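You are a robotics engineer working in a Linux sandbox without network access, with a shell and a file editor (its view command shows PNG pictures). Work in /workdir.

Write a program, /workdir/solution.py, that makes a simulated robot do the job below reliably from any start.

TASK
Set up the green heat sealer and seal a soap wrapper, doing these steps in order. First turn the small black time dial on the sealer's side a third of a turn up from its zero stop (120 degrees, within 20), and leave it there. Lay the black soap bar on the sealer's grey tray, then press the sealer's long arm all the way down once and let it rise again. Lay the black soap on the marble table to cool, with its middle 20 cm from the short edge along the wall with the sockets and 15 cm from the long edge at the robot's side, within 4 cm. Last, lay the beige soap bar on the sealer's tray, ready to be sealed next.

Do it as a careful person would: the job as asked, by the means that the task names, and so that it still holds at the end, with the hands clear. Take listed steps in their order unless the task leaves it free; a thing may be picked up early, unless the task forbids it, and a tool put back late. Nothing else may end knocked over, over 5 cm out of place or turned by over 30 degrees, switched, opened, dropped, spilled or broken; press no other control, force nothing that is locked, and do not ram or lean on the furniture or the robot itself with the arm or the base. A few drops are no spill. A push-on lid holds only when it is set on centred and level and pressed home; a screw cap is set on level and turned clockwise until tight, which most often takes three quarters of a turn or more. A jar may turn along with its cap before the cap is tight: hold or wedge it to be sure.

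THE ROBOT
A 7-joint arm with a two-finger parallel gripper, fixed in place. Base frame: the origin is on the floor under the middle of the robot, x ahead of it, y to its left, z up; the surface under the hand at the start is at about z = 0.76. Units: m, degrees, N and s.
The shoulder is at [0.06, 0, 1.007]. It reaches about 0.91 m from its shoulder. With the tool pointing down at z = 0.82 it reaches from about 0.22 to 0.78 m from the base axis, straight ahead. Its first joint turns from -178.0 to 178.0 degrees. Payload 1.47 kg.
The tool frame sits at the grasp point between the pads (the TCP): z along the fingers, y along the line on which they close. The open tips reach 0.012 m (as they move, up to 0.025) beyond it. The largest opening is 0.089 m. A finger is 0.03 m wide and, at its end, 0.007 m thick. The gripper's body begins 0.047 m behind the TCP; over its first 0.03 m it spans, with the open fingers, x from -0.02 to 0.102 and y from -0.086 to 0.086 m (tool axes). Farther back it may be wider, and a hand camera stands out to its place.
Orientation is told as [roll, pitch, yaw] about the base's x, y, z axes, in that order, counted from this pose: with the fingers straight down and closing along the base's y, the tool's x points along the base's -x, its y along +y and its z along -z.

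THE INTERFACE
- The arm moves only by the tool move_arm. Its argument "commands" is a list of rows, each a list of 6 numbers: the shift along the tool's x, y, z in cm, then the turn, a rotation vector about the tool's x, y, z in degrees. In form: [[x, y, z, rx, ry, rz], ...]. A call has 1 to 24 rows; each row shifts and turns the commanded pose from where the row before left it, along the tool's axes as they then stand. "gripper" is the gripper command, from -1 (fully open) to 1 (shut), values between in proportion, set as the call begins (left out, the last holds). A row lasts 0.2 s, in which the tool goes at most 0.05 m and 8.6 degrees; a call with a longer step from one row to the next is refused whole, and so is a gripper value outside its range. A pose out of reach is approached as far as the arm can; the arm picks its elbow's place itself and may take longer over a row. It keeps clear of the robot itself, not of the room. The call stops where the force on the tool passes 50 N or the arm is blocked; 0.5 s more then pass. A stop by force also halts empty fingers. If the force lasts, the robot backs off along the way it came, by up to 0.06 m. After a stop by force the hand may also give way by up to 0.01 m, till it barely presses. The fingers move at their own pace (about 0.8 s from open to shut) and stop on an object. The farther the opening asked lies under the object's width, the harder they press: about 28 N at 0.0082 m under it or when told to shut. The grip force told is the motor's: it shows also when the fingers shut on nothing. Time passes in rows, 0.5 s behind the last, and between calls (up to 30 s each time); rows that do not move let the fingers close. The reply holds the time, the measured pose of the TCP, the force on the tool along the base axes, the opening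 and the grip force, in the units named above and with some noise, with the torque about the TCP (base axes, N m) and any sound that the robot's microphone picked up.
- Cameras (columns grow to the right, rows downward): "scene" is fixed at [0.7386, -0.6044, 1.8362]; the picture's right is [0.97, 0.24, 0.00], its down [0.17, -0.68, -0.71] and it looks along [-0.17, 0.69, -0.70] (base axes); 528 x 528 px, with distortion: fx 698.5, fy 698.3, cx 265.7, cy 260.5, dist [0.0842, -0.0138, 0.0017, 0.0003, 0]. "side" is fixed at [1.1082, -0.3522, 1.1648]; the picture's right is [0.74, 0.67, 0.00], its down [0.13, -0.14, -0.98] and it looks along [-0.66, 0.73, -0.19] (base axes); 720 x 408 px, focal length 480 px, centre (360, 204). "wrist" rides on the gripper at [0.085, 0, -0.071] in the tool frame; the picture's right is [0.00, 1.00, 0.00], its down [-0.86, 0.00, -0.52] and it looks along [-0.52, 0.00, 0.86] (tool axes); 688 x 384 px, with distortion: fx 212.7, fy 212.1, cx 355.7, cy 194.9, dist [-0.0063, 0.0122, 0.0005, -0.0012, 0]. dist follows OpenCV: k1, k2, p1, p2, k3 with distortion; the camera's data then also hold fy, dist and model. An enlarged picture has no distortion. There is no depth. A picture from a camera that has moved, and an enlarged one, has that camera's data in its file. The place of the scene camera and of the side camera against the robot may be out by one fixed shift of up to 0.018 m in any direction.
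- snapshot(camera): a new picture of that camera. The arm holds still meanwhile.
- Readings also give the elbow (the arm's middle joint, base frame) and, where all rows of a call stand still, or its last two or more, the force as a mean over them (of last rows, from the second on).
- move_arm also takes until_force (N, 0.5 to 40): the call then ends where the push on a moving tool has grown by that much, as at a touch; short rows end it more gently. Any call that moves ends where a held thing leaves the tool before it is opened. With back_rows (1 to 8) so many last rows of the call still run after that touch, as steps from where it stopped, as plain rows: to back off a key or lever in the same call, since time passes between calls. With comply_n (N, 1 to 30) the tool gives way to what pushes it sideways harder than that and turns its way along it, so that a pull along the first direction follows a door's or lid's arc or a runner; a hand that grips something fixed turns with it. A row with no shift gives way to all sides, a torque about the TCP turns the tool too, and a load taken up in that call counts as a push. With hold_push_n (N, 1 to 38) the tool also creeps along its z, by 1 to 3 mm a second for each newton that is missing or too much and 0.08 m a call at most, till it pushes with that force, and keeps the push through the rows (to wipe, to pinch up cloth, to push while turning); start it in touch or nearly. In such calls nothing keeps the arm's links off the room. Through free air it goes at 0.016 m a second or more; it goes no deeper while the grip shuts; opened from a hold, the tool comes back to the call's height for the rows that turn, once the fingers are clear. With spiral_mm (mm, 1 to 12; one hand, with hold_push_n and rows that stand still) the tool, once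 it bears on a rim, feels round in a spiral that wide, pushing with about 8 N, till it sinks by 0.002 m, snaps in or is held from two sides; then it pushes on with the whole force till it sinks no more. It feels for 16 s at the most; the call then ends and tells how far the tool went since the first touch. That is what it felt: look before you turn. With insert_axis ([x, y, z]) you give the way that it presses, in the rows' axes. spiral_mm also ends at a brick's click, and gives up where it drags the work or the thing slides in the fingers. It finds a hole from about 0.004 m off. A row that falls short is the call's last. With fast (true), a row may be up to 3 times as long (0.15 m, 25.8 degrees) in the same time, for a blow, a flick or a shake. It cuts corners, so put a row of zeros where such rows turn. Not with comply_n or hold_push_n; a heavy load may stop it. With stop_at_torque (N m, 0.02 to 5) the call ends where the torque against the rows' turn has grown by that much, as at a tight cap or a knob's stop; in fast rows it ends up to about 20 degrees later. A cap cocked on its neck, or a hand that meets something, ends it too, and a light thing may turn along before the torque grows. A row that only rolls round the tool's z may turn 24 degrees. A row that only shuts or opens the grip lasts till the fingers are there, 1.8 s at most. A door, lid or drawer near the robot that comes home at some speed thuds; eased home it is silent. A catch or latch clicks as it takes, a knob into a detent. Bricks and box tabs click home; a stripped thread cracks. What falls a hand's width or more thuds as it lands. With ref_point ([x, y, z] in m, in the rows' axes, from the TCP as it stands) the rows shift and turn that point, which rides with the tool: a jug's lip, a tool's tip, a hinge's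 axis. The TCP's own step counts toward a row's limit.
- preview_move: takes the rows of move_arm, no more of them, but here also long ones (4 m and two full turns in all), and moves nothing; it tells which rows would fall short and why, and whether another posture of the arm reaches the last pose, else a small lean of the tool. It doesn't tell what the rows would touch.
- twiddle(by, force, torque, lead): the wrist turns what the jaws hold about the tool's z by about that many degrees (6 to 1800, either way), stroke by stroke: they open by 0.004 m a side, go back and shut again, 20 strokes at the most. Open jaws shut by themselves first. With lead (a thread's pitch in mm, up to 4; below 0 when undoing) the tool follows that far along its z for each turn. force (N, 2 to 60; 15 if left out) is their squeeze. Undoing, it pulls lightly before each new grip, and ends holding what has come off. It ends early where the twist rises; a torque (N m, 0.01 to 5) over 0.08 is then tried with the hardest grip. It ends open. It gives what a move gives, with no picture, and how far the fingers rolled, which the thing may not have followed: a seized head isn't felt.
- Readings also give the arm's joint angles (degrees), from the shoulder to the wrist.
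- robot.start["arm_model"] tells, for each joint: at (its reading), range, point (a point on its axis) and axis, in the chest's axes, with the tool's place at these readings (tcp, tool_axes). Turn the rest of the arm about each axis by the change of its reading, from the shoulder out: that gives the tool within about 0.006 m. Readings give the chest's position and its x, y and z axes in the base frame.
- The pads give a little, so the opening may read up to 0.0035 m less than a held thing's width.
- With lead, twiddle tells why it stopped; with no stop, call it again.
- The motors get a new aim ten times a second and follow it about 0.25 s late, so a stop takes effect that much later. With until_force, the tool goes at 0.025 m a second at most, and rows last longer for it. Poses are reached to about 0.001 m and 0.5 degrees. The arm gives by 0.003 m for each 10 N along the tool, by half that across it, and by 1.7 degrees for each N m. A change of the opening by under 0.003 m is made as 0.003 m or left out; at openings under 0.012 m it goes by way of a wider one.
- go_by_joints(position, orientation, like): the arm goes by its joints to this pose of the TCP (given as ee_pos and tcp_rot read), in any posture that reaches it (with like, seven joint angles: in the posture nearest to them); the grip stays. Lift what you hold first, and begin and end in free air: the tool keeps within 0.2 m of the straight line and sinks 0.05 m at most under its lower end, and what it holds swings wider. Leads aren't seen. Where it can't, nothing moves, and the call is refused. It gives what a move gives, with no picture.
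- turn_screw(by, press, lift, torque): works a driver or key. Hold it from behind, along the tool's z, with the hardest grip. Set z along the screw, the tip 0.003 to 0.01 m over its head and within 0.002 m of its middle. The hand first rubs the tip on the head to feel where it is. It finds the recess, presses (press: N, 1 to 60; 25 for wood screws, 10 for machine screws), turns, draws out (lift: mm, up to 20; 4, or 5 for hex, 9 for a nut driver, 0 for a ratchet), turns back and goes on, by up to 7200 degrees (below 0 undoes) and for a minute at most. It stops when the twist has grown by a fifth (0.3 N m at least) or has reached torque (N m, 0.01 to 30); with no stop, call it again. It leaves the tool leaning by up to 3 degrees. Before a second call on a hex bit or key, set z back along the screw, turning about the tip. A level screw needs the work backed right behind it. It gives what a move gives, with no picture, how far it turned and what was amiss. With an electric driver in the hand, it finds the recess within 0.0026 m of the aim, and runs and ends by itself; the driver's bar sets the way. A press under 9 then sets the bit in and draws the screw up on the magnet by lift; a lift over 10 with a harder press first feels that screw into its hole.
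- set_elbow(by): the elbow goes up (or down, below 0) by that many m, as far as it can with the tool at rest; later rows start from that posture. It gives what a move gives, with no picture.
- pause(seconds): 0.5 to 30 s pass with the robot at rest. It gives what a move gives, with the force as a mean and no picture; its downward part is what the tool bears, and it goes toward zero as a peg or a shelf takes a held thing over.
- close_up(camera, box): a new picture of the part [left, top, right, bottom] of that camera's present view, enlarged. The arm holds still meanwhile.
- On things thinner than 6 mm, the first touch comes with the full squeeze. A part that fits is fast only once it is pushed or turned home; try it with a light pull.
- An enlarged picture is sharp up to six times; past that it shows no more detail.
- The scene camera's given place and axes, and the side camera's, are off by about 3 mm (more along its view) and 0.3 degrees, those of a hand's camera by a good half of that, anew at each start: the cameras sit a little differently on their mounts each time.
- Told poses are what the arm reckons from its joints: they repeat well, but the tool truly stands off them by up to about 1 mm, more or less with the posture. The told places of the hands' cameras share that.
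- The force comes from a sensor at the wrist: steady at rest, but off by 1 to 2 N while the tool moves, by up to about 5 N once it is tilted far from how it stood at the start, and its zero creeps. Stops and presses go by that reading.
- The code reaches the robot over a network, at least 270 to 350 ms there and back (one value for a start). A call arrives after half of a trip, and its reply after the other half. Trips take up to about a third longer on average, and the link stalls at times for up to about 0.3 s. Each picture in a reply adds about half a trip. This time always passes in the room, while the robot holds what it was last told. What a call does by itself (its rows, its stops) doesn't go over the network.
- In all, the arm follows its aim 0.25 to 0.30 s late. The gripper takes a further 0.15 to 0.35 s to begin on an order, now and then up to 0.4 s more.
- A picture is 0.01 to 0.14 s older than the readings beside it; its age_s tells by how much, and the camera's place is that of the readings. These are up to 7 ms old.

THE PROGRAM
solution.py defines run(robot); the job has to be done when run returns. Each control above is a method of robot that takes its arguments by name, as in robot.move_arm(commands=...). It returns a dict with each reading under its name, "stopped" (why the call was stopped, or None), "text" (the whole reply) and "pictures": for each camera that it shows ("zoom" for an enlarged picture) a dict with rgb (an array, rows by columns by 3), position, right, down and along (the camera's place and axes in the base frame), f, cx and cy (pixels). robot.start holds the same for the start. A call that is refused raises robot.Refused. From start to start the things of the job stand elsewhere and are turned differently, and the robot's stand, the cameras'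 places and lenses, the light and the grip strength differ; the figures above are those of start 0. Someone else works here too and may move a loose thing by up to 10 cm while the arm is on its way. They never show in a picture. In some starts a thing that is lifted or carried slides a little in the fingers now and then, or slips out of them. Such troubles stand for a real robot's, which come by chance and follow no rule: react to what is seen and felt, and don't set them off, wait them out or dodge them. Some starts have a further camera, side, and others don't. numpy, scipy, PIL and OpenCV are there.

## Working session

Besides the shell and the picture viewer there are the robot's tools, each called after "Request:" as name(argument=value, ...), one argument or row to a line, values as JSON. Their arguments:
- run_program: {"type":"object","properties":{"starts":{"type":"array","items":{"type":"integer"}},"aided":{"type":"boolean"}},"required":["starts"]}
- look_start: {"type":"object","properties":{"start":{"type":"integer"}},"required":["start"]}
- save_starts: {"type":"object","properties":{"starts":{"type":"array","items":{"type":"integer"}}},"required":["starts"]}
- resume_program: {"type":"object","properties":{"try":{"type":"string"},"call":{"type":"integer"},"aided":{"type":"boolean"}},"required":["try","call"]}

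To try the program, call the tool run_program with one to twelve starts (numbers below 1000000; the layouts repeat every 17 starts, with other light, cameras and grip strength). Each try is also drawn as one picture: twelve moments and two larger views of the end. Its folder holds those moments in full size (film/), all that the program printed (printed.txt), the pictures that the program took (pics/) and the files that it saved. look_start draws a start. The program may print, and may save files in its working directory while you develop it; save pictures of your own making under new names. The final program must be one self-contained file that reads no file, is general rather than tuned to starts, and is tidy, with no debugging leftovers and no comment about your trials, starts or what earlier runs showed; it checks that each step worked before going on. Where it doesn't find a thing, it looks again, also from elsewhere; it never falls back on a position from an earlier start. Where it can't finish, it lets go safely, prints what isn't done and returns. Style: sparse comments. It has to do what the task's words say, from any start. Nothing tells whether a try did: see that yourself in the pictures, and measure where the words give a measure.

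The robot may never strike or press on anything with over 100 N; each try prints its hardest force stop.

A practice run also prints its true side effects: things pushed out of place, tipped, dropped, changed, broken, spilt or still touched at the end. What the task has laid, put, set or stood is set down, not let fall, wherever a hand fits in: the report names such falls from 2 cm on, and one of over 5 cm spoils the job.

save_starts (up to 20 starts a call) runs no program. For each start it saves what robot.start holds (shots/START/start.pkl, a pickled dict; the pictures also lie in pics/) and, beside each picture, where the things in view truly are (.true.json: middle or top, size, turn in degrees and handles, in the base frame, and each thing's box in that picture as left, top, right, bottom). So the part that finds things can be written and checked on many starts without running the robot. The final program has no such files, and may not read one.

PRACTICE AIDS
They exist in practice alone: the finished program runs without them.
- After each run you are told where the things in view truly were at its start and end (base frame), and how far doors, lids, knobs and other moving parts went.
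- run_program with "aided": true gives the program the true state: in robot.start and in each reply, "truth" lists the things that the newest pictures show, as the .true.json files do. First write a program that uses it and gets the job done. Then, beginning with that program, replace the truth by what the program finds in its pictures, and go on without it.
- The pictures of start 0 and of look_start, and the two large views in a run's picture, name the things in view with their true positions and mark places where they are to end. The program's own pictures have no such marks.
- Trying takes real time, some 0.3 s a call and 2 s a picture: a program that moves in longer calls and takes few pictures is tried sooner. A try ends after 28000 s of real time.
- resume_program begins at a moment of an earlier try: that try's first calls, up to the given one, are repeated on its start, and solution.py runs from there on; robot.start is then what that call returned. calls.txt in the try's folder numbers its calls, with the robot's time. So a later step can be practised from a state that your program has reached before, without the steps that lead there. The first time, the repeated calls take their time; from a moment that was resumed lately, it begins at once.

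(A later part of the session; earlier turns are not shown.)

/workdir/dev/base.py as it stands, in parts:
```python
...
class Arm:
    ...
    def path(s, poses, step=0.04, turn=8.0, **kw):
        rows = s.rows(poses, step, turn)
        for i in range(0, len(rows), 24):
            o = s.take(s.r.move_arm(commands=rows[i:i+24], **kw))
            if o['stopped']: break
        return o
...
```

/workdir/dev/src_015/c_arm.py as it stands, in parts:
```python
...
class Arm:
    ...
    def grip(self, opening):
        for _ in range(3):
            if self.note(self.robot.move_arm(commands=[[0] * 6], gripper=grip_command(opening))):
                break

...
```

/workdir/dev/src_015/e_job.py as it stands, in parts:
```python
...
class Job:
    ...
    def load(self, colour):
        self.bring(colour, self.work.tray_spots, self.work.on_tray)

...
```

View /workdir/runs/018_start2001/film.png

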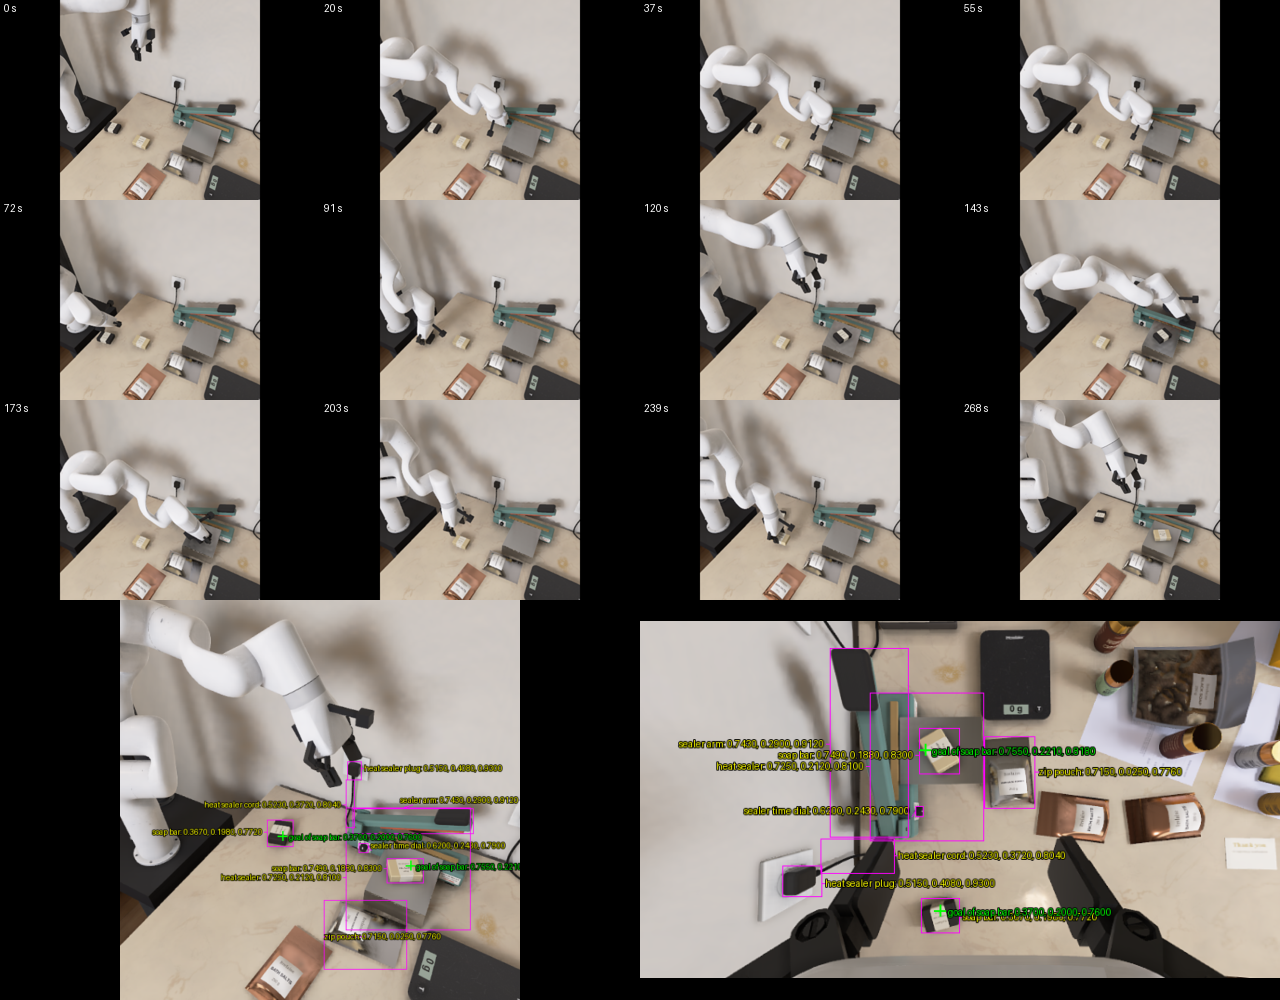

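```bash
cd /workdir && ls runs/018_start2001/pics | head -8; cat > dev/clean_brief.py <<'EOF'
"""Account of clean-build runs from calls.txt and the pictures' camera data."""
import sys,glob,json,re,os,numpy as np,cv2
ends=[]
for d in sorted(glob.glob('/workdir/runs/%s_start*'%sys.argv[1]),key=lambda s:int(s.split('start')[-1])):
    calls=[l.split() for l in open(d+'/calls.txt')]
    names=[c[3] for c in calls]
    shots=[i for i,n in enumerate(names) if n in('snapshot','close_up')]
    fs=sorted(f for f in glob.glob(d+'/pics/*.json') if not os.path.basename(f).startswith('000_') and 'true' not in f)
    out=[]
    assert len(fs)==len(shots),(len(fs),len(shots))
    for i,f in zip(shots,fs):
        if names[i]!='snapshot': continue
        c=json.load(open(f)); r,dn,al=[np.array(c[k]) for k in('right','down','along')]
        x=-0.856*dn-0.517*al; z=-0.517*dn+0.856*al
        p=np.array(c['position'])-0.085*x+0.071*z
        if i+1<len(names) and names[i+1]=='pause': out.append('SET(%.2f,%.2f,%.2f)'%tuple(p))
        elif names[i+1:i+2]!=['close_up'] and (p[2]<0.805 or (0.835<p[2]<0.86 and p[0]>0.72)): out.append('grip(%.2f,%.2f)'%tuple(p[:2]))
    print(d.split('start')[-1],'zooms',names.count('close_up'),' '.join(out))
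    im=cv2.imread(sorted(glob.glob(d+'/film/*.png'))[-1]); im=cv2.resize(im,(330,330),interpolation=cv2.INTER_AREA)
    cv2.putText(im,d.split('start')[-1],(5,20),0,0.7,(0,0,255),2); ends.append(im)
while len(ends)%4: ends.append(0*ends[0])
cv2.imwrite('/workdir/dev/m1.png',np.vstack([np.hstack(ends[k:k+4]) for k in range(0,len(ends),4)]))
EOF
python dev/clean_brief.py 018
```

```text
000_scene.json
000_scene.png
000_side.json
000_side.png
000_wrist.json
000_wrist.png
004_wrist.json
004_wrist.png
2000 zooms 3 grip(0.55,0.01) SET(0.80,0.19,0.87) grip(0.81,0.19) grip(0.65,0.19) SET(0.43,0.20,0.82) grip(0.55,0.19) SET(0.79,0.19,0.88)
2001 zooms 3 grip(0.29,-0.02) SET(0.75,0.18,0.88) grip(0.75,0.18) SET(0.37,0.19,0.83) grip(0.46,0.04) grip(0.46,0.04) SET(0.74,0.18,0.88)
2002 zooms 3 grip(0.55,0.15) SET(0.75,0.28,0.88) grip(0.75,0.28) SET(0.37,0.30,0.82) grip(0.46,0.35) SET(0.75,0.28,0.88)
2003 zooms 3 grip(0.48,0.03) SET(0.75,0.28,0.88) grip(0.74,0.28) SET(0.37,0.29,0.82) grip(0.55,0.14) SET(0.75,0.28,0.88)
2004 zooms 3 grip(0.43,-0.10) SET(0.75,0.23,0.88) grip(0.75,0.23) SET(0.37,0.24,0.82) grip(0.39,0.11) SET(0.75,0.23,0.88)
2005 zooms 3 grip(0.40,0.22) SET(0.75,0.23,0.88) grip(0.75,0.23) SET(0.36,0.24,0.82) grip(0.33,0.04) SET(0.75,0.23,0.88)
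2006 zooms 3 grip(0.47,0.09) SET(0.74,0.23,0.88) grip(0.77,0.20) SET(0.36,0.25,0.82) grip(0.47,0.22) SET(0.74,0.23,0.88)
2007 zooms 3 grip(0.54,0.08) SET(0.74,0.23,0.88) grip(0.75,0.24) SET(0.37,0.24,0.82) grip(0.49,0.24) SET(0.75,0.23,0.88)
2008 zooms 3 grip(0.32,-0.05) SET(0.75,0.23,0.88) grip(0.75,0.23) SET(0.37,0.25,0.82) grip(0.41,0.37) SET(0.74,0.23,0.88)
2009 zooms 3 grip(0.36,-0.05) SET(0.75,0.23,0.88) grip(0.75,0.23) SET(0.37,0.25,0.82) grip(0.47,0.35) SET(0.75,0.23,0.88)
2010 zooms 3 grip(0.47,0.16) SET(0.75,0.23,0.88) grip(0.74,0.23) SET(0.36,0.24,0.82) grip(0.33,0.10) SET(0.75,0.23,0.88)
2011 zooms 3 grip(0.30,-0.10) SET(0.75,0.23,0.88) grip(0.75,0.23) SET(0.37,0.24,0.82) grip(0.48,0.02) SET(0.74,0.23,0.88)
```

View /workdir/dev/m1.png

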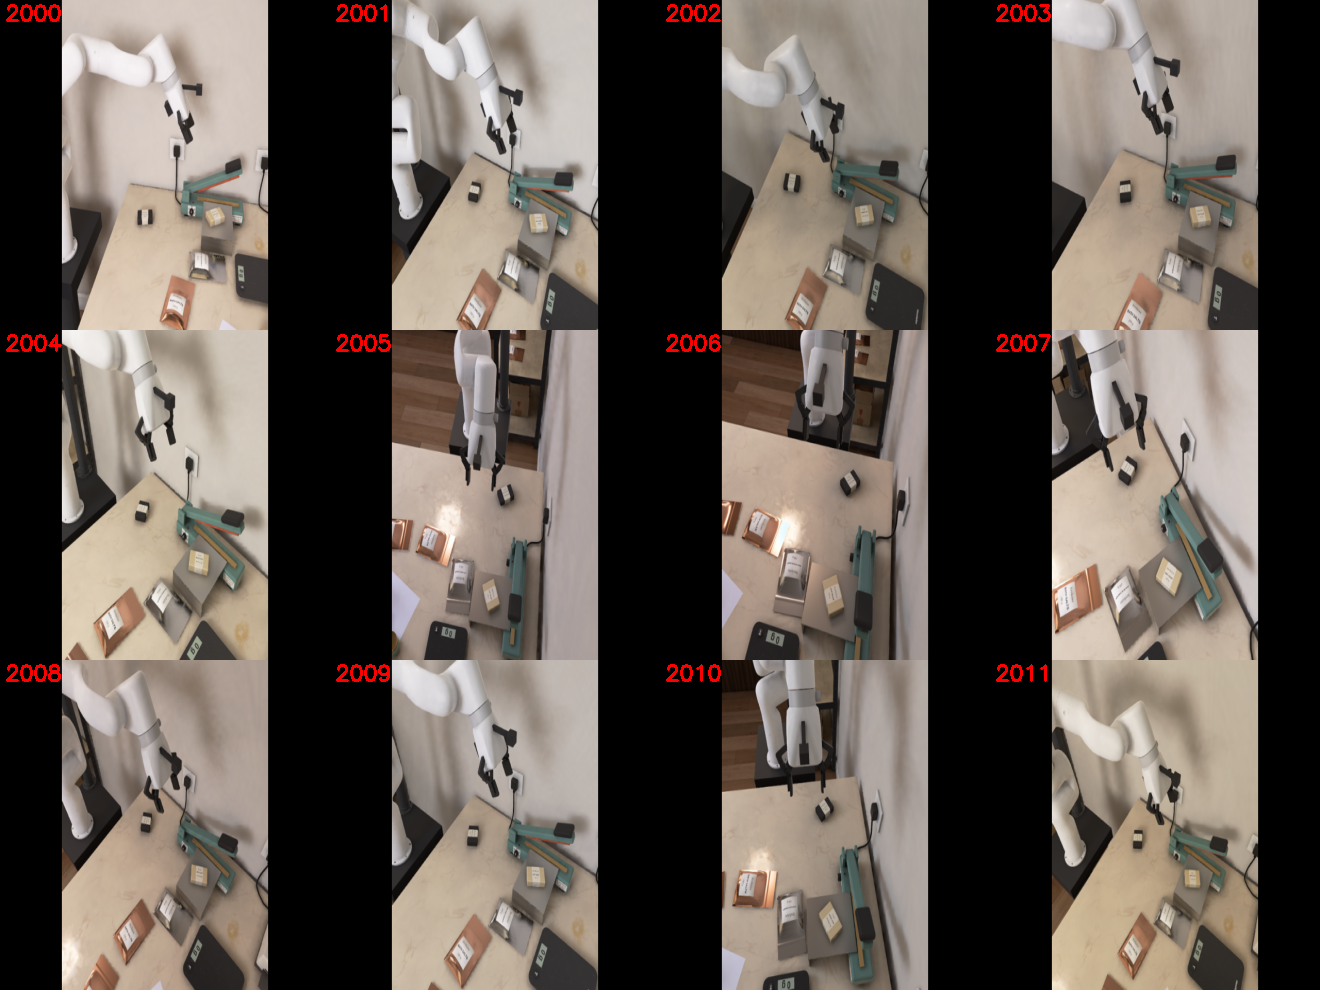

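```bash
cd /workdir && cat > dev/strip.py <<'EOF'
import sys,glob,json,os,numpy as np,cv2
def shots(d):
    calls=[l.split() for l in open(d+'/calls.txt')]
    idx=[c for c in calls if c[3] in('snapshot','close_up')]
    fs=sorted(f for f in glob.glob(d+'/pics/*.png') if not os.path.basename(f).startswith('000_'))
    return [(int(c[0]),float(c[1]),f) for c,f in zip(idx,fs)]
rows=[]
for a in sys.argv[1:]:
    d,t0,n=a.split(':'); S=[s for s in shots('/workdir/runs/'+d) if s[1]>=float(t0)][:int(n)]
    for k,t,f in S:
        im=cv2.resize(cv2.imread(f),(344,192),interpolation=cv2.INTER_AREA); cv2.putText(im,'%s #%d %.0fs'%(d.split('start')[-1],k,t),(3,15),0,0.5,(0,0,255),2); rows.append(im)
while len(rows)%4: rows.append(0*rows[0])
cv2.imwrite('/workdir/dev/m1.png',np.vstack([np.hstack(rows[k:k+4]) for k in range(0,len(rows),4)]))
EOF
sed -n 76,92p runs/018_start2000/calls.txt | tr '\n' ';'; echo; sed -n 95,118p runs/018_start2001/calls.txt | tr '\n' ';'; echo;  sed -n 40,80p runs/018_start2006/calls.txt | tr '\n' ';'; python dev/strip.py 018_start2000:160:4 018_start2001:208:8 018_start2006:78:8
```

```text
76 165.9 s move_arm;77 167.7 s move_arm;78 170.0 s move_arm;79 172.1 s move_arm;80 173.6 s move_arm;81 175.0 s move_arm;82 175.3 s snapshot;83 177.6 s move_arm;84 177.9 s snapshot;85 180.4 s move_arm;86 180.8 s snapshot;87 182.4 s move_arm;88 185.7 s move_arm;89 186.0 s snapshot;90 188.4 s move_arm;91 190.3 s move_arm;92 193.3 s move_arm;
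95 205.4 s move_arm;96 205.8 s snapshot;97 207.5 s move_arm;98 210.8 s move_arm;99 211.2 s snapshot;100 214.0 s move_arm;101 216.2 s move_arm;102 218.4 s move_arm;103 219.9 s move_arm;104 221.3 s move_arm;105 221.6 s snapshot;106 225.2 s move_arm;107 225.6 s snapshot;108 228.2 s move_arm;109 228.6 s snapshot;110 230.4 s move_arm;111 233.8 s move_arm;112 234.1 s snapshot;113 236.9 s move_arm;114 238.8 s move_arm;115 243.4 s move_arm;116 243.8 s snapshot;117 245.9 s pause;118 251.8 s move_arm;
40 74.6 s move_arm;41 76.4 s move_arm;42 79.8 s move_arm;43 80.1 s snapshot;44 81.7 s pause;45 87.6 s move_arm;46 88.9 s pause;47 90.3 s move_arm;48 91.8 s move_arm;49 93.2 s move_arm;50 93.5 s snapshot;51 97.0 s move_arm;52 97.4 s snapshot;53 103.1 s move_arm;54 105.0 s move_arm;55 107.8 s move_arm;56 112.8 s move_arm;57 114.2 s pause;58 118.0 s move_arm;59 119.8 s pause;60 123.7 s move_arm;61 125.5 s pause;62 129.3 s move_arm;63 131.4 s move_arm;64 134.4 s move_arm;65 134.7 s snapshot;66 138.4 s move_arm;67 138.8 s snapshot;68 141.1 s move_arm;69 141.4 s snapshot;70 143.1 s move_arm;71 144.6 s move_arm;72 145.8 s move_arm;73 146.2 s snapshot;74 148.0 s move_arm;75 148.3 s snapshot;76 150.6 s move_arm;77 150.9 s snapshot;78 152.4 s move_arm;79 155.7 s move_arm;80 156.0 s snapshot;
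```

View /workdir/dev/m1.png

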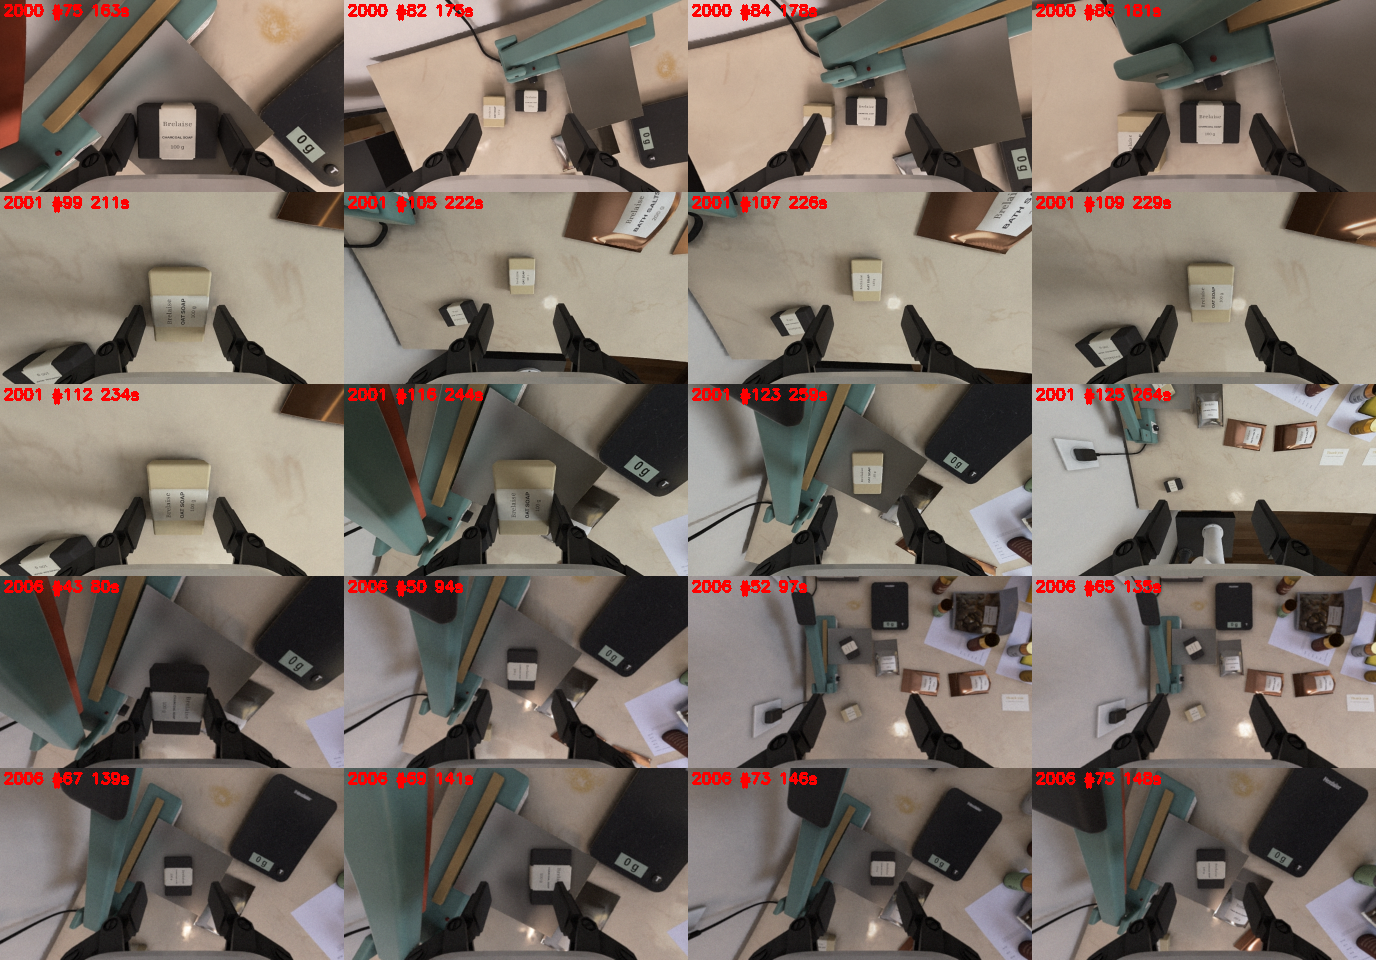

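Request:
run_program(
  starts=[3100,3101,3102,3103,3104,3105,3106,3107,3108,3109,3110,3111],
)

```text
start 3100: the program ran to its end; ended at 272 s after 131 calls; force stops 0; side effects: none; picture: runs/019_start3100/film.png
truly, at the start (base frame, m): sealer time dial middle [0.62, 0.292, 0.79], turned to 0.0 degrees (shut 0.0, open 240.0); soap bar middle [0.388, 0.21, 0.772], turned -88.0 degrees; sealer tray top [0.755, 0.271, 0.818], turned 0.0 degrees; sealer arm middle [0.743, 0.34, 0.912], turned to 22.0 degrees (shut 22.0, open 0.0); marble table top [0.8, -0.515, 0.76], turned -90.0 degrees; soap bar middle [0.488, -0.014, 0.772], turned -85.0 degrees; heat sealer plug middle [0.515, 0.458, 0.93], turned 0.0 degrees
truly, at the end (base frame, m): sealer time dial middle [0.62, 0.292, 0.79], turned to 119.3 degrees (shut 0.0, open 240.0); soap bar middle [0.368, 0.241, 0.772], turned -75.0 degrees; sealer tray top [0.755, 0.271, 0.818], turned 0.0 degrees; sealer arm middle [0.743, 0.34, 0.912], turned to 22.0 degrees (shut 22.0, open 0.0); marble table top [0.8, -0.515, 0.76], turned -90.0 degrees; soap bar middle [0.751, 0.236, 0.83], turned 30.0 degrees; heat sealer plug middle [0.515, 0.458, 0.93], turned 0.0 degrees; zip pouch middle [0.715, 0.075, 0.776], turned -86.0 degrees; heat sealer middle [0.725, 0.262, 0.81], turned 0.0 degrees; heat sealer cord middle [0.523, 0.422, 0.804]
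truly, parts that move: sealer time dial turns from 0 (shut) to 240 (open) degrees: 0 at the start, 0 to 119.3 on the way, 119.3 at the end; sealer arm turns from 22 (shut) to 0 (open) degrees: 22 at the start, -0 to 22 on the way, 22 at the end; parcel scale tare button slides from 0 (shut) to 2 (open) mm: -0 at the start, -0 to -0 on the way, -0 at the end; printer power key slides from 0 (shut) to 2 (open) mm: -0 at the start, -0 to -0 on the way, -0 at the end; printer lid turns from 0 (shut) to 100 (open) degrees: -0 at the start, -0 to -0 on the way, -0 at the end
Done: the dial is set, the black soap is sealed and cooling, the beige soap is on the tray.

start 3101: the program ran to its end; ended at 240 s after 108 calls; force stops 0; side effects: none; picture: runs/019_start3101/film.png
truly, at the start (base frame, m): sealer time dial middle [0.67, 0.243, 0.79], turned to 0.0 degrees (shut 0.0, open 240.0); soap bar middle [0.416, 0.084, 0.772], turned 137.0 degrees; sealer tray top [0.805, 0.221, 0.818], turned 0.0 degrees; sealer arm middle [0.793, 0.29, 0.912], turned to 22.0 degrees (shut 22.0, open 0.0); marble table top [0.85, -0.565, 0.76], turned -90.0 degrees; soap bar middle [0.54, 0.178, 0.772], turned -129.0 degrees; heat sealer plug middle [0.565, 0.408, 0.93], turned 0.0 degrees
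truly, at the end (base frame, m): sealer time dial middle [0.67, 0.243, 0.79], turned to 118.8 degrees (shut 0.0, open 240.0); soap bar middle [0.421, 0.195, 0.772], turned 105.0 degrees; sealer tray top [0.805, 0.221, 0.818], turned 0.0 degrees; sealer arm middle [0.793, 0.29, 0.912], turned to 22.0 degrees (shut 22.0, open 0.0); marble table top [0.85, -0.565, 0.76], turned -90.0 degrees; soap bar middle [0.792, 0.187, 0.83], turned -150.0 degrees; heat sealer plug middle [0.565, 0.408, 0.93], turned 0.0 degrees; zip pouch middle [0.765, 0.025, 0.776], turned -86.0 degrees; heat sealer middle [0.775, 0.213, 0.81], turned 0.0 degrees; heat sealer cord middle [0.573, 0.372, 0.804]
truly, parts that move: sealer time dial turns from 0 (shut) to 240 (open) degrees: 0 at the start, 0 to 118.8 on the way, 118.8 at the end; sealer arm turns from 22 (shut) to 0 (open) degrees: 22 at the start, -0 to 22 on the way, 22 at the end; parcel scale tare button slides from 0 (shut) to 2 (open) mm: -0 at the start, -0 to -0 on the way, -0 at the end; printer lid turns from 0 (shut) to 100 (open) degrees: -0 at the start, -0 to -0 on the way, -0 at the end
Done: the dial is set, the black soap is sealed and cooling, the beige soap is on the tray.

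start 3102: the program ran to its end; ended at 289 s after 140 calls; force stops 0; side effects: none; picture: runs/019_start3102/film.png
truly, at the start (base frame, m): sealer time dial middle [0.67, 0.242, 0.79], turned to 0.0 degrees (shut 0.0, open 240.0); soap bar middle [0.396, 0.109, 0.772], turned 159.0 degrees; sealer tray top [0.805, 0.221, 0.818], turned 0.0 degrees; sealer arm middle [0.793, 0.29, 0.912], turned to 22.0 degrees (shut 22.0, open 0.0); marble table top [0.85, -0.565, 0.76], turned -90.0 degrees; soap bar middle [0.459, -0.089, 0.772], turned -83.0 degrees
truly, at the end (base frame, m): sealer time dial middle [0.67, 0.242, 0.79], turned to 118.8 degrees (shut 0.0, open 240.0); soap bar middle [0.422, 0.196, 0.772], turned 105.0 degrees; sealer tray top [0.805, 0.221, 0.818], turned 0.0 degrees; sealer arm middle [0.793, 0.29, 0.912], turned to 22.0 degrees (shut 22.0, open 0.0); marble table top [0.85, -0.565, 0.76], turned -90.0 degrees; soap bar middle [0.808, 0.19, 0.83], turned 30.0 degrees; heat sealer plug middle [0.565, 0.408, 0.93], turned 0.0 degrees; zip pouch middle [0.765, 0.025, 0.776], turned -86.0 degrees; heat sealer middle [0.775, 0.212, 0.81], turned 0.0 degrees; heat sealer cord middle [0.573, 0.372, 0.804]
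truly, parts that move: sealer time dial turns from 0 (shut) to 240 (open) degrees: 0 at the start, 0 to 118.8 on the way, 118.8 at the end; sealer arm turns from 22 (shut) to 0 (open) degrees: 22 at the start, -0 to 22 on the way, 22 at the end; parcel scale tare button slides from 0 (shut) to 2 (open) mm: -0 at the start, -0 to -0 on the way, -0 at the end; printer power key slides from 0 (shut) to 2 (open) mm: -0 at the start, -0 to -0 on the way, -0 at the end; printer lid turns from 0 (shut) to 100 (open) degrees: -0 at the start, -0 to -0 on the way, -0 at the end
Done: the dial is set, the black soap is sealed and cooling, the beige soap is on the tray.

start 3103: the program ran to its end; ended at 243 s after 109 calls; force stops 0; side effects: none; picture: runs/019_start3103/film.png
truly, at the start (base frame, m): sealer time dial middle [0.62, 0.292, 0.79], turned to 0.0 degrees (shut 0.0, open 240.0); soap bar middle [0.453, 0.036, 0.772], turned 156.0 degrees; sealer tray top [0.755, 0.271, 0.818], turned 0.0 degrees; sealer arm middle [0.743, 0.34, 0.912], turned to 22.0 degrees (shut 22.0, open 0.0); marble table top [0.8, -0.515, 0.76], turned -90.0 degrees; soap bar middle [0.33, 0.132, 0.772], turned 62.0 degrees; heat sealer plug middle [0.515, 0.458, 0.93], turned 0.0 degrees
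truly, at the end (base frame, m): sealer time dial middle [0.62, 0.292, 0.79], turned to 121.2 degrees (shut 0.0, open 240.0); soap bar middle [0.365, 0.246, 0.772], turned 120.0 degrees; sealer tray top [0.755, 0.271, 0.818], turned 0.0 degrees; sealer arm middle [0.743, 0.34, 0.912], turned to 22.0 degrees (shut 22.0, open 0.0); marble table top [0.8, -0.515, 0.76], turned -90.0 degrees; soap bar middle [0.75, 0.234, 0.83], turned -150.0 degrees; heat sealer plug middle [0.515, 0.458, 0.93], turned 0.0 degrees; zip pouch middle [0.715, 0.075, 0.776], turned -86.0 degrees; heat sealer middle [0.725, 0.262, 0.81], turned 0.0 degrees; heat sealer cord middle [0.523, 0.422, 0.804]
truly, parts that move: sealer time dial turns from 0 (shut) to 240 (open) degrees: 0 at the start, 0 to 121.3 on the way, 121.2 at the end; sealer arm turns from 22 (shut) to 0 (open) degrees: 22 at the start, -0 to 22 on the way, 22 at the end; parcel scale tare button slides from 0 (shut) to 2 (open) mm: -0 at the start, -0 to -0 on the way, -0 at the end; printer power key slides from 0 (shut) to 2 (open) mm: -0 at the start, -0 to -0 on the way, -0 at the end; printer lid turns from 0 (shut) to 100 (open) degrees: -0 at the start, -0 to -0 on the way, -0 at the end
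Done: the dial is set, the black soap is sealed and cooling, the beige soap is on the tray.

start 3104: the program ran to its end; ended at 221 s after 105 calls; force stops 0; side effects: none; picture: runs/019_start3104/film.png
truly, at the start (base frame, m): sealer time dial middle [0.62, 0.192, 0.79], turned to 0.0 degrees (shut 0.0, open 240.0); soap bar middle [0.414, -0.138, 0.772], turned -117.0 degrees; sealer tray top [0.755, 0.171, 0.818], turned 0.0 degrees; sealer arm middle [0.743, 0.24, 0.912], turned to 22.0 degrees (shut 22.0, open 0.0); marble table top [0.8, -0.615, 0.76], turned -90.0 degrees; soap bar middle [0.316, 0.008, 0.772], turned 122.0 degrees; heat sealer plug middle [0.515, 0.358, 0.93], turned 0.0 degrees
truly, at the end (base frame, m): sealer time dial middle [0.62, 0.192, 0.79], turned to 120.0 degrees (shut 0.0, open 240.0); soap bar middle [0.365, 0.153, 0.772], turned -74.0 degrees; sealer tray top [0.755, 0.171, 0.818], turned 0.0 degrees; sealer arm middle [0.743, 0.24, 0.912], turned to 22.0 degrees (shut 22.0, open 0.0); marble table top [0.8, -0.615, 0.76], turned -90.0 degrees; soap bar middle [0.755, 0.137, 0.83], turned 31.0 degrees; heat sealer plug middle [0.515, 0.358, 0.93], turned 0.0 degrees; zip pouch middle [0.715, -0.025, 0.776], turned -86.0 degrees; heat sealer middle [0.725, 0.162, 0.81], turned 0.0 degrees; heat sealer cord middle [0.523, 0.322, 0.804]
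truly, parts that move: sealer time dial turns from 0 (shut) to 240 (open) degrees: 0 at the start, 0 to 120 on the way, 120 at the end; sealer arm turns from 22 (shut) to 0 (open) degrees: 22 at the start, -0 to 22 on the way, 22 at the end; parcel scale tare button slides from 0 (shut) to 2 (open) mm: -0 at the start, -0 to -0 on the way, -0 at the end; printer power key slides from 0 (shut) to 2 (open) mm: -0 at the start, -0 to -0 on the way, -0 at the end; printer lid turns from 0 (shut) to 100 (open) degrees: -0 at the start, -0 to -0 on the way, -0 at the end
Done: the dial is set, the black soap is sealed and cooling, the beige soap is on the tray.

start 3105: the program ran to its end; ended at 225 s after 108 calls; force stops 0; side effects: none; picture: runs/019_start3105/film.png
truly, at the start (base frame, m): sealer time dial middle [0.67, 0.243, 0.79], turned to 0.0 degrees (shut 0.0, open 240.0); soap bar middle [0.549, 0.014, 0.772], turned 1.0 degrees; sealer tray top [0.805, 0.221, 0.818], turned 0.0 degrees; sealer arm middle [0.793, 0.29, 0.912], turned to 22.0 degrees (shut 22.0, open 0.0); marble table top [0.85, -0.565, 0.76], turned -90.0 degrees; soap bar middle [0.552, 0.193, 0.772], turned 72.0 degrees
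truly, at the end (base frame, m): sealer time dial middle [0.67, 0.243, 0.79], turned to 120.2 degrees (shut 0.0, open 240.0); soap bar middle [0.424, 0.198, 0.772], turned 15.0 degrees; sealer tray top [0.805, 0.221, 0.818], turned 0.0 degrees; sealer arm middle [0.793, 0.29, 0.912], turned to 22.0 degrees (shut 22.0, open 0.0); marble table top [0.85, -0.565, 0.76], turned -90.0 degrees; soap bar middle [0.793, 0.188, 0.83], turned 31.0 degrees; heat sealer plug middle [0.565, 0.408, 0.93], turned 0.0 degrees; zip pouch middle [0.765, 0.025, 0.776], turned -86.0 degrees; heat sealer middle [0.775, 0.213, 0.81], turned 0.0 degrees; heat sealer cord middle [0.573, 0.372, 0.804]
truly, parts that move: sealer time dial turns from 0 (shut) to 240 (open) degrees: 0 at the start, 0 to 120.2 on the way, 120.2 at the end; sealer arm turns from 22 (shut) to 0 (open) degrees: 22 at the start, -0 to 22 on the way, 22 at the end; parcel scale tare button slides from 0 (shut) to 2 (open) mm: -0 at the start, -0 to -0 on the way, -0 at the end; printer lid turns from 0 (shut) to 100 (open) degrees: -0 at the start, -0 to -0 on the way, -0 at the end
Done: the dial is set, the black soap is sealed and cooling, the beige soap is on the tray.

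start 3106: the program ran to its end; ended at 223 s after 105 calls; force stops 0; side effects: none; picture: runs/019_start3106/film.png
truly, at the start (base frame, m): sealer time dial middle [0.62, 0.242, 0.79], turned to 0.0 degrees (shut 0.0, open 240.0); soap bar middle [0.276, 0.052, 0.772], turned -170.0 degrees; sealer tray top [0.755, 0.221, 0.818], turned 0.0 degrees; sealer arm middle [0.743, 0.29, 0.912], turned to 22.0 degrees (shut 22.0, open 0.0); marble table top [0.8, -0.565, 0.76], turned -90.0 degrees; soap bar middle [0.472, 0.043, 0.772], turned 2.0 degrees
truly, at the end (base frame, m): sealer time dial middle [0.62, 0.242, 0.79], turned to 125.3 degrees (shut 0.0, open 240.0); soap bar middle [0.372, 0.193, 0.772], turned 104.0 degrees; sealer tray top [0.755, 0.221, 0.818], turned 0.0 degrees; sealer arm middle [0.743, 0.29, 0.912], turned to 22.0 degrees (shut 22.0, open 0.0); marble table top [0.8, -0.565, 0.76], turned -90.0 degrees; soap bar middle [0.75, 0.181, 0.83], turned 30.0 degrees; heat sealer plug middle [0.515, 0.408, 0.93], turned 0.0 degrees; zip pouch middle [0.715, 0.025, 0.776], turned -86.0 degrees; heat sealer middle [0.725, 0.212, 0.81], turned 0.0 degrees; heat sealer cord middle [0.523, 0.372, 0.804]
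truly, parts that move: sealer time dial turns from 0 (shut) to 240 (open) degrees: 0 at the start, 0 to 125.3 on the way, 125.3 at the end; sealer arm turns from 22 (shut) to 0 (open) degrees: 22 at the start, -0 to 22 on the way, 22 at the end; parcel scale tare button slides from 0 (shut) to 2 (open) mm: -0 at the start, -0 to -0 on the way, -0 at the end; printer lid turns from 0 (shut) to 100 (open) degrees: -0 at the start, -0 to -0 on the way, -0 at the end; printer power key slides from 0 (shut) to 2 (open) mm: -0 at the start, -0 to -0 on the way, -0 at the end
Done: the dial is set, the black soap is sealed and cooling, the beige soap is on the tray.

start 3107: the program ran to its end; ended at 194 s after 93 calls; force stops 0; side effects: none; picture: runs/019_start3107/film.png
truly, at the start (base frame, m): sealer time dial middle [0.62, 0.342, 0.79], turned to 0.0 degrees (shut 0.0, open 240.0); soap bar middle [0.552, 0.15, 0.772], turned -177.0 degrees; sealer tray top [0.755, 0.321, 0.818], turned 0.0 degrees; sealer arm middle [0.743, 0.39, 0.912], turned to 22.0 degrees (shut 22.0, open 0.0); marble table top [0.8, -0.465, 0.76], turned -90.0 degrees; soap bar middle [0.455, 0.355, 0.772], turned -98.0 degrees
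truly, at the end (base frame, m): sealer time dial middle [0.62, 0.342, 0.79], turned to 119.1 degrees (shut 0.0, open 240.0); soap bar middle [0.751, 0.328, 0.83], turned -150.0 degrees; sealer tray top [0.755, 0.321, 0.818], turned 0.0 degrees; sealer arm middle [0.743, 0.39, 0.912], turned to 22.0 degrees (shut 22.0, open 0.0); soap bar middle [0.483, 0.221, 0.772], turned -105.0 degrees; zip pouch middle [0.715, 0.125, 0.776], turned -86.0 degrees; heat sealer cord middle [0.523, 0.472, 0.804]; heat sealer plug middle [0.515, 0.508, 0.93], turned 0.0 degrees; heat sealer middle [0.725, 0.312, 0.81], turned 0.0 degrees; zip pouch middle [0.6, -0.03, 0.776], turned -8.0 degrees; parcel scale tare button middle [0.864, 0.055, 0.779], slid to -0.0 (shut 0.0, open 0.002)
truly, parts that move: sealer time dial turns from 0 (shut) to 240 (open) degrees: 0 at the start, 0 to 119.1 on the way, 119.1 at the end; sealer arm turns from 22 (shut) to 0 (open) degrees: 22 at the start, -0 to 22 on the way, 22 at the end; parcel scale tare button slides from 0 (shut) to 2 (open) mm: -0 at the start, -0 to -0 on the way, -0 at the end; printer power key slides from 0 (shut) to 2 (open) mm: -0 at the start, -0 to -0 on the way, -0 at the end; printer lid turns from 0 (shut) to 100 (open) degrees: -0 at the start, -0 to -0 on the way, -0 at the end
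Stopped: the black soap can't be taken up. Not done: lay the black soap out to cool; lay the beige soap on the tray; check that both soaps are in place.

start 3108: the program ran to its end; ended at 247 s after 109 calls; force stops 0; side effects: none; picture: runs/019_start3108/film.png
truly, at the start (base frame, m): sealer time dial middle [0.62, 0.342, 0.79], turned to 0.0 degrees (shut 0.0, open 240.0); soap bar middle [0.483, 0.036, 0.772], turned -97.0 degrees; sealer tray top [0.755, 0.321, 0.818], turned 0.0 degrees; sealer arm middle [0.743, 0.39, 0.912], turned to 22.0 degrees (shut 22.0, open 0.0); marble table top [0.8, -0.465, 0.76], turned -90.0 degrees; soap bar middle [0.551, 0.135, 0.772], turned -21.0 degrees; zip pouch middle [0.6, -0.03, 0.776], turned -8.0 degrees
truly, at the end (base frame, m): sealer time dial middle [0.62, 0.342, 0.79], turned to 119.0 degrees (shut 0.0, open 240.0); soap bar middle [0.367, 0.295, 0.772], turned 120.0 degrees; sealer tray top [0.755, 0.321, 0.818], turned 0.0 degrees; sealer arm middle [0.743, 0.39, 0.912], turned to 22.0 degrees (shut 22.0, open 0.0); marble table top [0.8, -0.465, 0.76], turned -90.0 degrees; soap bar middle [0.75, 0.284, 0.83], turned -150.0 degrees; heat sealer plug middle [0.515, 0.508, 0.93], turned 0.0 degrees; zip pouch middle [0.715, 0.125, 0.776], turned -86.0 degrees; heat sealer middle [0.725, 0.312, 0.81], turned 0.0 degrees; heat sealer cord middle [0.523, 0.472, 0.804]
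truly, parts that move: sealer time dial turns from 0 (shut) to 240 (open) degrees: 0 at the start, 0 to 119 on the way, 119 at the end; sealer arm turns from 22 (shut) to 0 (open) degrees: 22 at the start, -0 to 22 on the way, 22 at the end; parcel scale tare button slides from 0 (shut) to 2 (open) mm: -0 at the start, -0 to -0 on the way, -0 at the end; printer power key slides from 0 (shut) to 2 (open) mm: -0 at the start, -0 to -0 on the way, -0 at the end; printer lid turns from 0 (shut) to 100 (open) degrees: -0 at the start, -0 to -0 on the way, -0 at the end
Done: the dial is set, the black soap is sealed and cooling, the beige soap is on the tray.

start 3109: the program ran to its end; ended at 247 s after 120 calls; force stops 0; side effects: none; picture: runs/019_start3109/film.png
truly, at the start (base frame, m): sealer time dial middle [0.62, 0.292, 0.79], turned to 0.0 degrees (shut 0.0, open 240.0); soap bar middle [0.429, -0.101, 0.772], turned 90.0 degrees; sealer tray top [0.755, 0.271, 0.818], turned 0.0 degrees; sealer arm middle [0.743, 0.34, 0.912], turned to 22.0 degrees (shut 22.0, open 0.0); marble table top [0.8, -0.515, 0.76], turned -90.0 degrees; soap bar middle [0.463, 0.144, 0.772], turned -81.0 degrees
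truly, at the end (base frame, m): sealer time dial middle [0.62, 0.292, 0.79], turned to 118.3 degrees (shut 0.0, open 240.0); soap bar middle [0.368, 0.247, 0.772], turned -60.0 degrees; sealer tray top [0.755, 0.271, 0.818], turned 0.0 degrees; sealer arm middle [0.743, 0.34, 0.912], turned to 22.0 degrees (shut 22.0, open 0.0); marble table top [0.8, -0.515, 0.76], turned -90.0 degrees; soap bar middle [0.752, 0.234, 0.83], turned -150.0 degrees; heat sealer plug middle [0.515, 0.458, 0.93], turned 0.0 degrees; zip pouch middle [0.715, 0.075, 0.776], turned -86.0 degrees; heat sealer middle [0.725, 0.262, 0.81], turned 0.0 degrees; heat sealer cord middle [0.523, 0.422, 0.804]
truly, parts that move: sealer time dial turns from 0 (shut) to 240 (open) degrees: 0 at the start, 0 to 118.3 on the way, 118.3 at the end; sealer arm turns from 22 (shut) to 0 (open) degrees: 22 at the start, -0 to 22 on the way, 22 at the end; parcel scale tare button slides from 0 (shut) to 2 (open) mm: -0 at the start, -0 to -0 on the way, -0 at the end; printer power key slides from 0 (shut) to 2 (open) mm: -0 at the start, -0 to -0 on the way, -0 at the end; printer lid turns from 0 (shut) to 100 (open) degrees: -0 at the start, -0 to -0 on the way, -0 at the end
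Done: the dial is set, the black soap is sealed and cooling, the beige soap is on the tray.

start 3110: the program ran to its end; ended at 232 s after 114 calls; force stops 0; side effects: none; picture: runs/019_start3110/film.png
truly, at the start (base frame, m): sealer time dial middle [0.62, 0.292, 0.79], turned to 0.0 degrees (shut 0.0, open 240.0); soap bar middle [0.405, 0.222, 0.772], turned -63.0 degrees; sealer tray top [0.755, 0.271, 0.818], turned 0.0 degrees; sealer arm middle [0.743, 0.34, 0.912], turned to 22.0 degrees (shut 22.0, open 0.0); marble table top [0.8, -0.515, 0.76], turned -90.0 degrees; soap bar middle [0.334, 0.039, 0.772], turned 77.0 degrees
truly, at the end (base frame, m): sealer time dial middle [0.62, 0.292, 0.79], turned to 120.1 degrees (shut 0.0, open 240.0); soap bar middle [0.361, 0.248, 0.772], turned -60.0 degrees; sealer tray top [0.755, 0.271, 0.818], turned 0.0 degrees; sealer arm middle [0.743, 0.34, 0.912], turned to 22.0 degrees (shut 22.0, open 0.0); marble table top [0.8, -0.515, 0.76], turned -90.0 degrees; soap bar middle [0.753, 0.233, 0.83], turned 30.0 degrees; heat sealer plug middle [0.515, 0.458, 0.93], turned 0.0 degrees; zip pouch middle [0.715, 0.075, 0.776], turned -86.0 degrees; heat sealer middle [0.725, 0.262, 0.81], turned 0.0 degrees; heat sealer cord middle [0.523, 0.422, 0.804]
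truly, parts that move: sealer time dial turns from 0 (shut) to 240 (open) degrees: 0 at the start, 0 to 120.1 on the way, 120.1 at the end; sealer arm turns from 22 (shut) to 0 (open) degrees: 22 at the start, -0 to 22 on the way, 22 at the end; parcel scale tare button slides from 0 (shut) to 2 (open) mm: -0 at the start, -0 to -0 on the way, -0 at the end; printer power key slides from 0 (shut) to 2 (open) mm: -0 at the start, -0 to -0 on the way, -0 at the end; printer lid turns from 0 (shut) to 100 (open) degrees: -0 at the start, -0 to -0 on the way, -0 at the end
Done: the dial is set, the black soap is sealed and cooling, the beige soap is on the tray.

start 3111: the program ran to its end; ended at 231 s after 108 calls; force stops 0; side effects: none; picture: runs/019_start3111/film.png
truly, at the start (base frame, m): sealer time dial middle [0.62, 0.293, 0.79], turned to 0.0 degrees (shut 0.0, open 240.0); soap bar middle [0.475, 0.087, 0.772], turned 175.0 degrees; sealer tray top [0.755, 0.271, 0.818], turned 0.0 degrees; sealer arm middle [0.743, 0.34, 0.912], turned to 22.0 degrees (shut 22.0, open 0.0); marble table top [0.8, -0.515, 0.76], turned -90.0 degrees; soap bar middle [0.466, 0.238, 0.772], turned 113.0 degrees; heat sealer plug middle [0.515, 0.458, 0.93], turned 0.0 degrees
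truly, at the end (base frame, m): sealer time dial middle [0.62, 0.293, 0.79], turned to 120.5 degrees (shut 0.0, open 240.0); soap bar middle [0.362, 0.25, 0.772], turned 15.0 degrees; sealer tray top [0.755, 0.271, 0.818], turned 0.0 degrees; sealer arm middle [0.743, 0.34, 0.912], turned to 22.0 degrees (shut 22.0, open 0.0); marble table top [0.8, -0.515, 0.76], turned -90.0 degrees; soap bar middle [0.754, 0.241, 0.83], turned 29.0 degrees; heat sealer plug middle [0.515, 0.458, 0.93], turned 0.0 degrees; zip pouch middle [0.715, 0.075, 0.776], turned -86.0 degrees; heat sealer middle [0.725, 0.263, 0.81], turned 0.0 degrees; heat sealer cord middle [0.523, 0.422, 0.804]
truly, parts that move: sealer time dial turns from 0 (shut) to 240 (open) degrees: 0 at the start, 0 to 120.5 on the way, 120.5 at the end; sealer arm turns from 22 (shut) to 0 (open) degrees: 22 at the start, -0 to 22 on the way, 22 at the end; parcel scale tare button slides from 0 (shut) to 2 (open) mm: -0 at the start, -0 to -0 on the way, -0 at the end; printer power key slides from 0 (shut) to 2 (open) mm: -0 at the start, -0 to -0 on the way, -0 at the end; printer lid turns from 0 (shut) to 100 (open) degrees: -0 at the start, -0 to -0 on the way, -0 at the end
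Done: the dial is set, the black soap is sealed and cooling, the beige soap is on the tray.
```

```bash
cd /workdir && python dev/clean_brief.py 019; cp dev/m1.png dev/m2.png; python dev/strip.py 019_start3107:80:16
```

```text
3100 zooms 3 grip(0.39,0.21) grip(0.45,0.21) SET(0.75,0.23,0.88) grip(0.76,0.19) SET(0.37,0.24,0.82) grip(0.49,-0.01) SET(0.75,0.23,0.88)
3101 zooms 3 grip(0.42,0.08) SET(0.80,0.18,0.88) grip(0.80,0.18) SET(0.42,0.19,0.82) grip(0.54,0.18) SET(0.79,0.18,0.88)
3102 zooms 3 grip(0.40,0.11) grip(0.42,0.11) grip(0.49,0.12) SET(0.80,0.19,0.88) grip(0.80,0.19) SET(0.43,0.19,0.82) grip(0.46,-0.08) SET(0.80,0.19,0.88)
3103 zooms 3 grip(0.45,0.04) SET(0.75,0.23,0.88) grip(0.75,0.23) SET(0.37,0.24,0.82) grip(0.33,0.13) SET(0.75,0.24,0.88)
3104 zooms 3 grip(0.41,-0.14) SET(0.75,0.14,0.88) grip(0.75,0.13) SET(0.37,0.15,0.82) grip(0.32,0.00) SET(0.75,0.13,0.88)
3105 zooms 3 grip(0.55,0.01) SET(0.80,0.19,0.88) grip(0.80,0.19) SET(0.43,0.20,0.82) grip(0.55,0.19) SET(0.79,0.19,0.88)
3106 zooms 3 grip(0.28,0.06) SET(0.75,0.18,0.88) grip(0.75,0.18) SET(0.37,0.19,0.82) grip(0.47,0.04) SET(0.75,0.18,0.88)
3107 zooms 3 grip(0.55,0.15) SET(0.75,0.28,0.88) grip(0.45,0.35) SET(0.48,0.22,0.82)
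3108 zooms 3 grip(0.48,0.04) SET(0.75,0.28,0.88) grip(0.74,0.28) SET(0.37,0.29,0.82) grip(0.56,0.14) SET(0.74,0.28,0.88)
3109 zooms 3 grip(0.43,-0.10) SET(0.75,0.23,0.88) grip(0.75,0.23) grip(0.75,0.23) SET(0.37,0.24,0.82) grip(0.46,0.14) SET(0.75,0.23,0.88)
3110 zooms 3 grip(0.41,0.22) SET(0.75,0.23,0.88) grip(0.75,0.23) SET(0.36,0.24,0.82) grip(0.34,0.09) SET(0.75,0.23,0.88)
3111 zooms 3 grip(0.47,0.09) SET(0.74,0.23,0.88) grip(0.74,0.23) SET(0.37,0.25,0.82) grip(0.47,0.22) SET(0.74,0.23,0.88)
```

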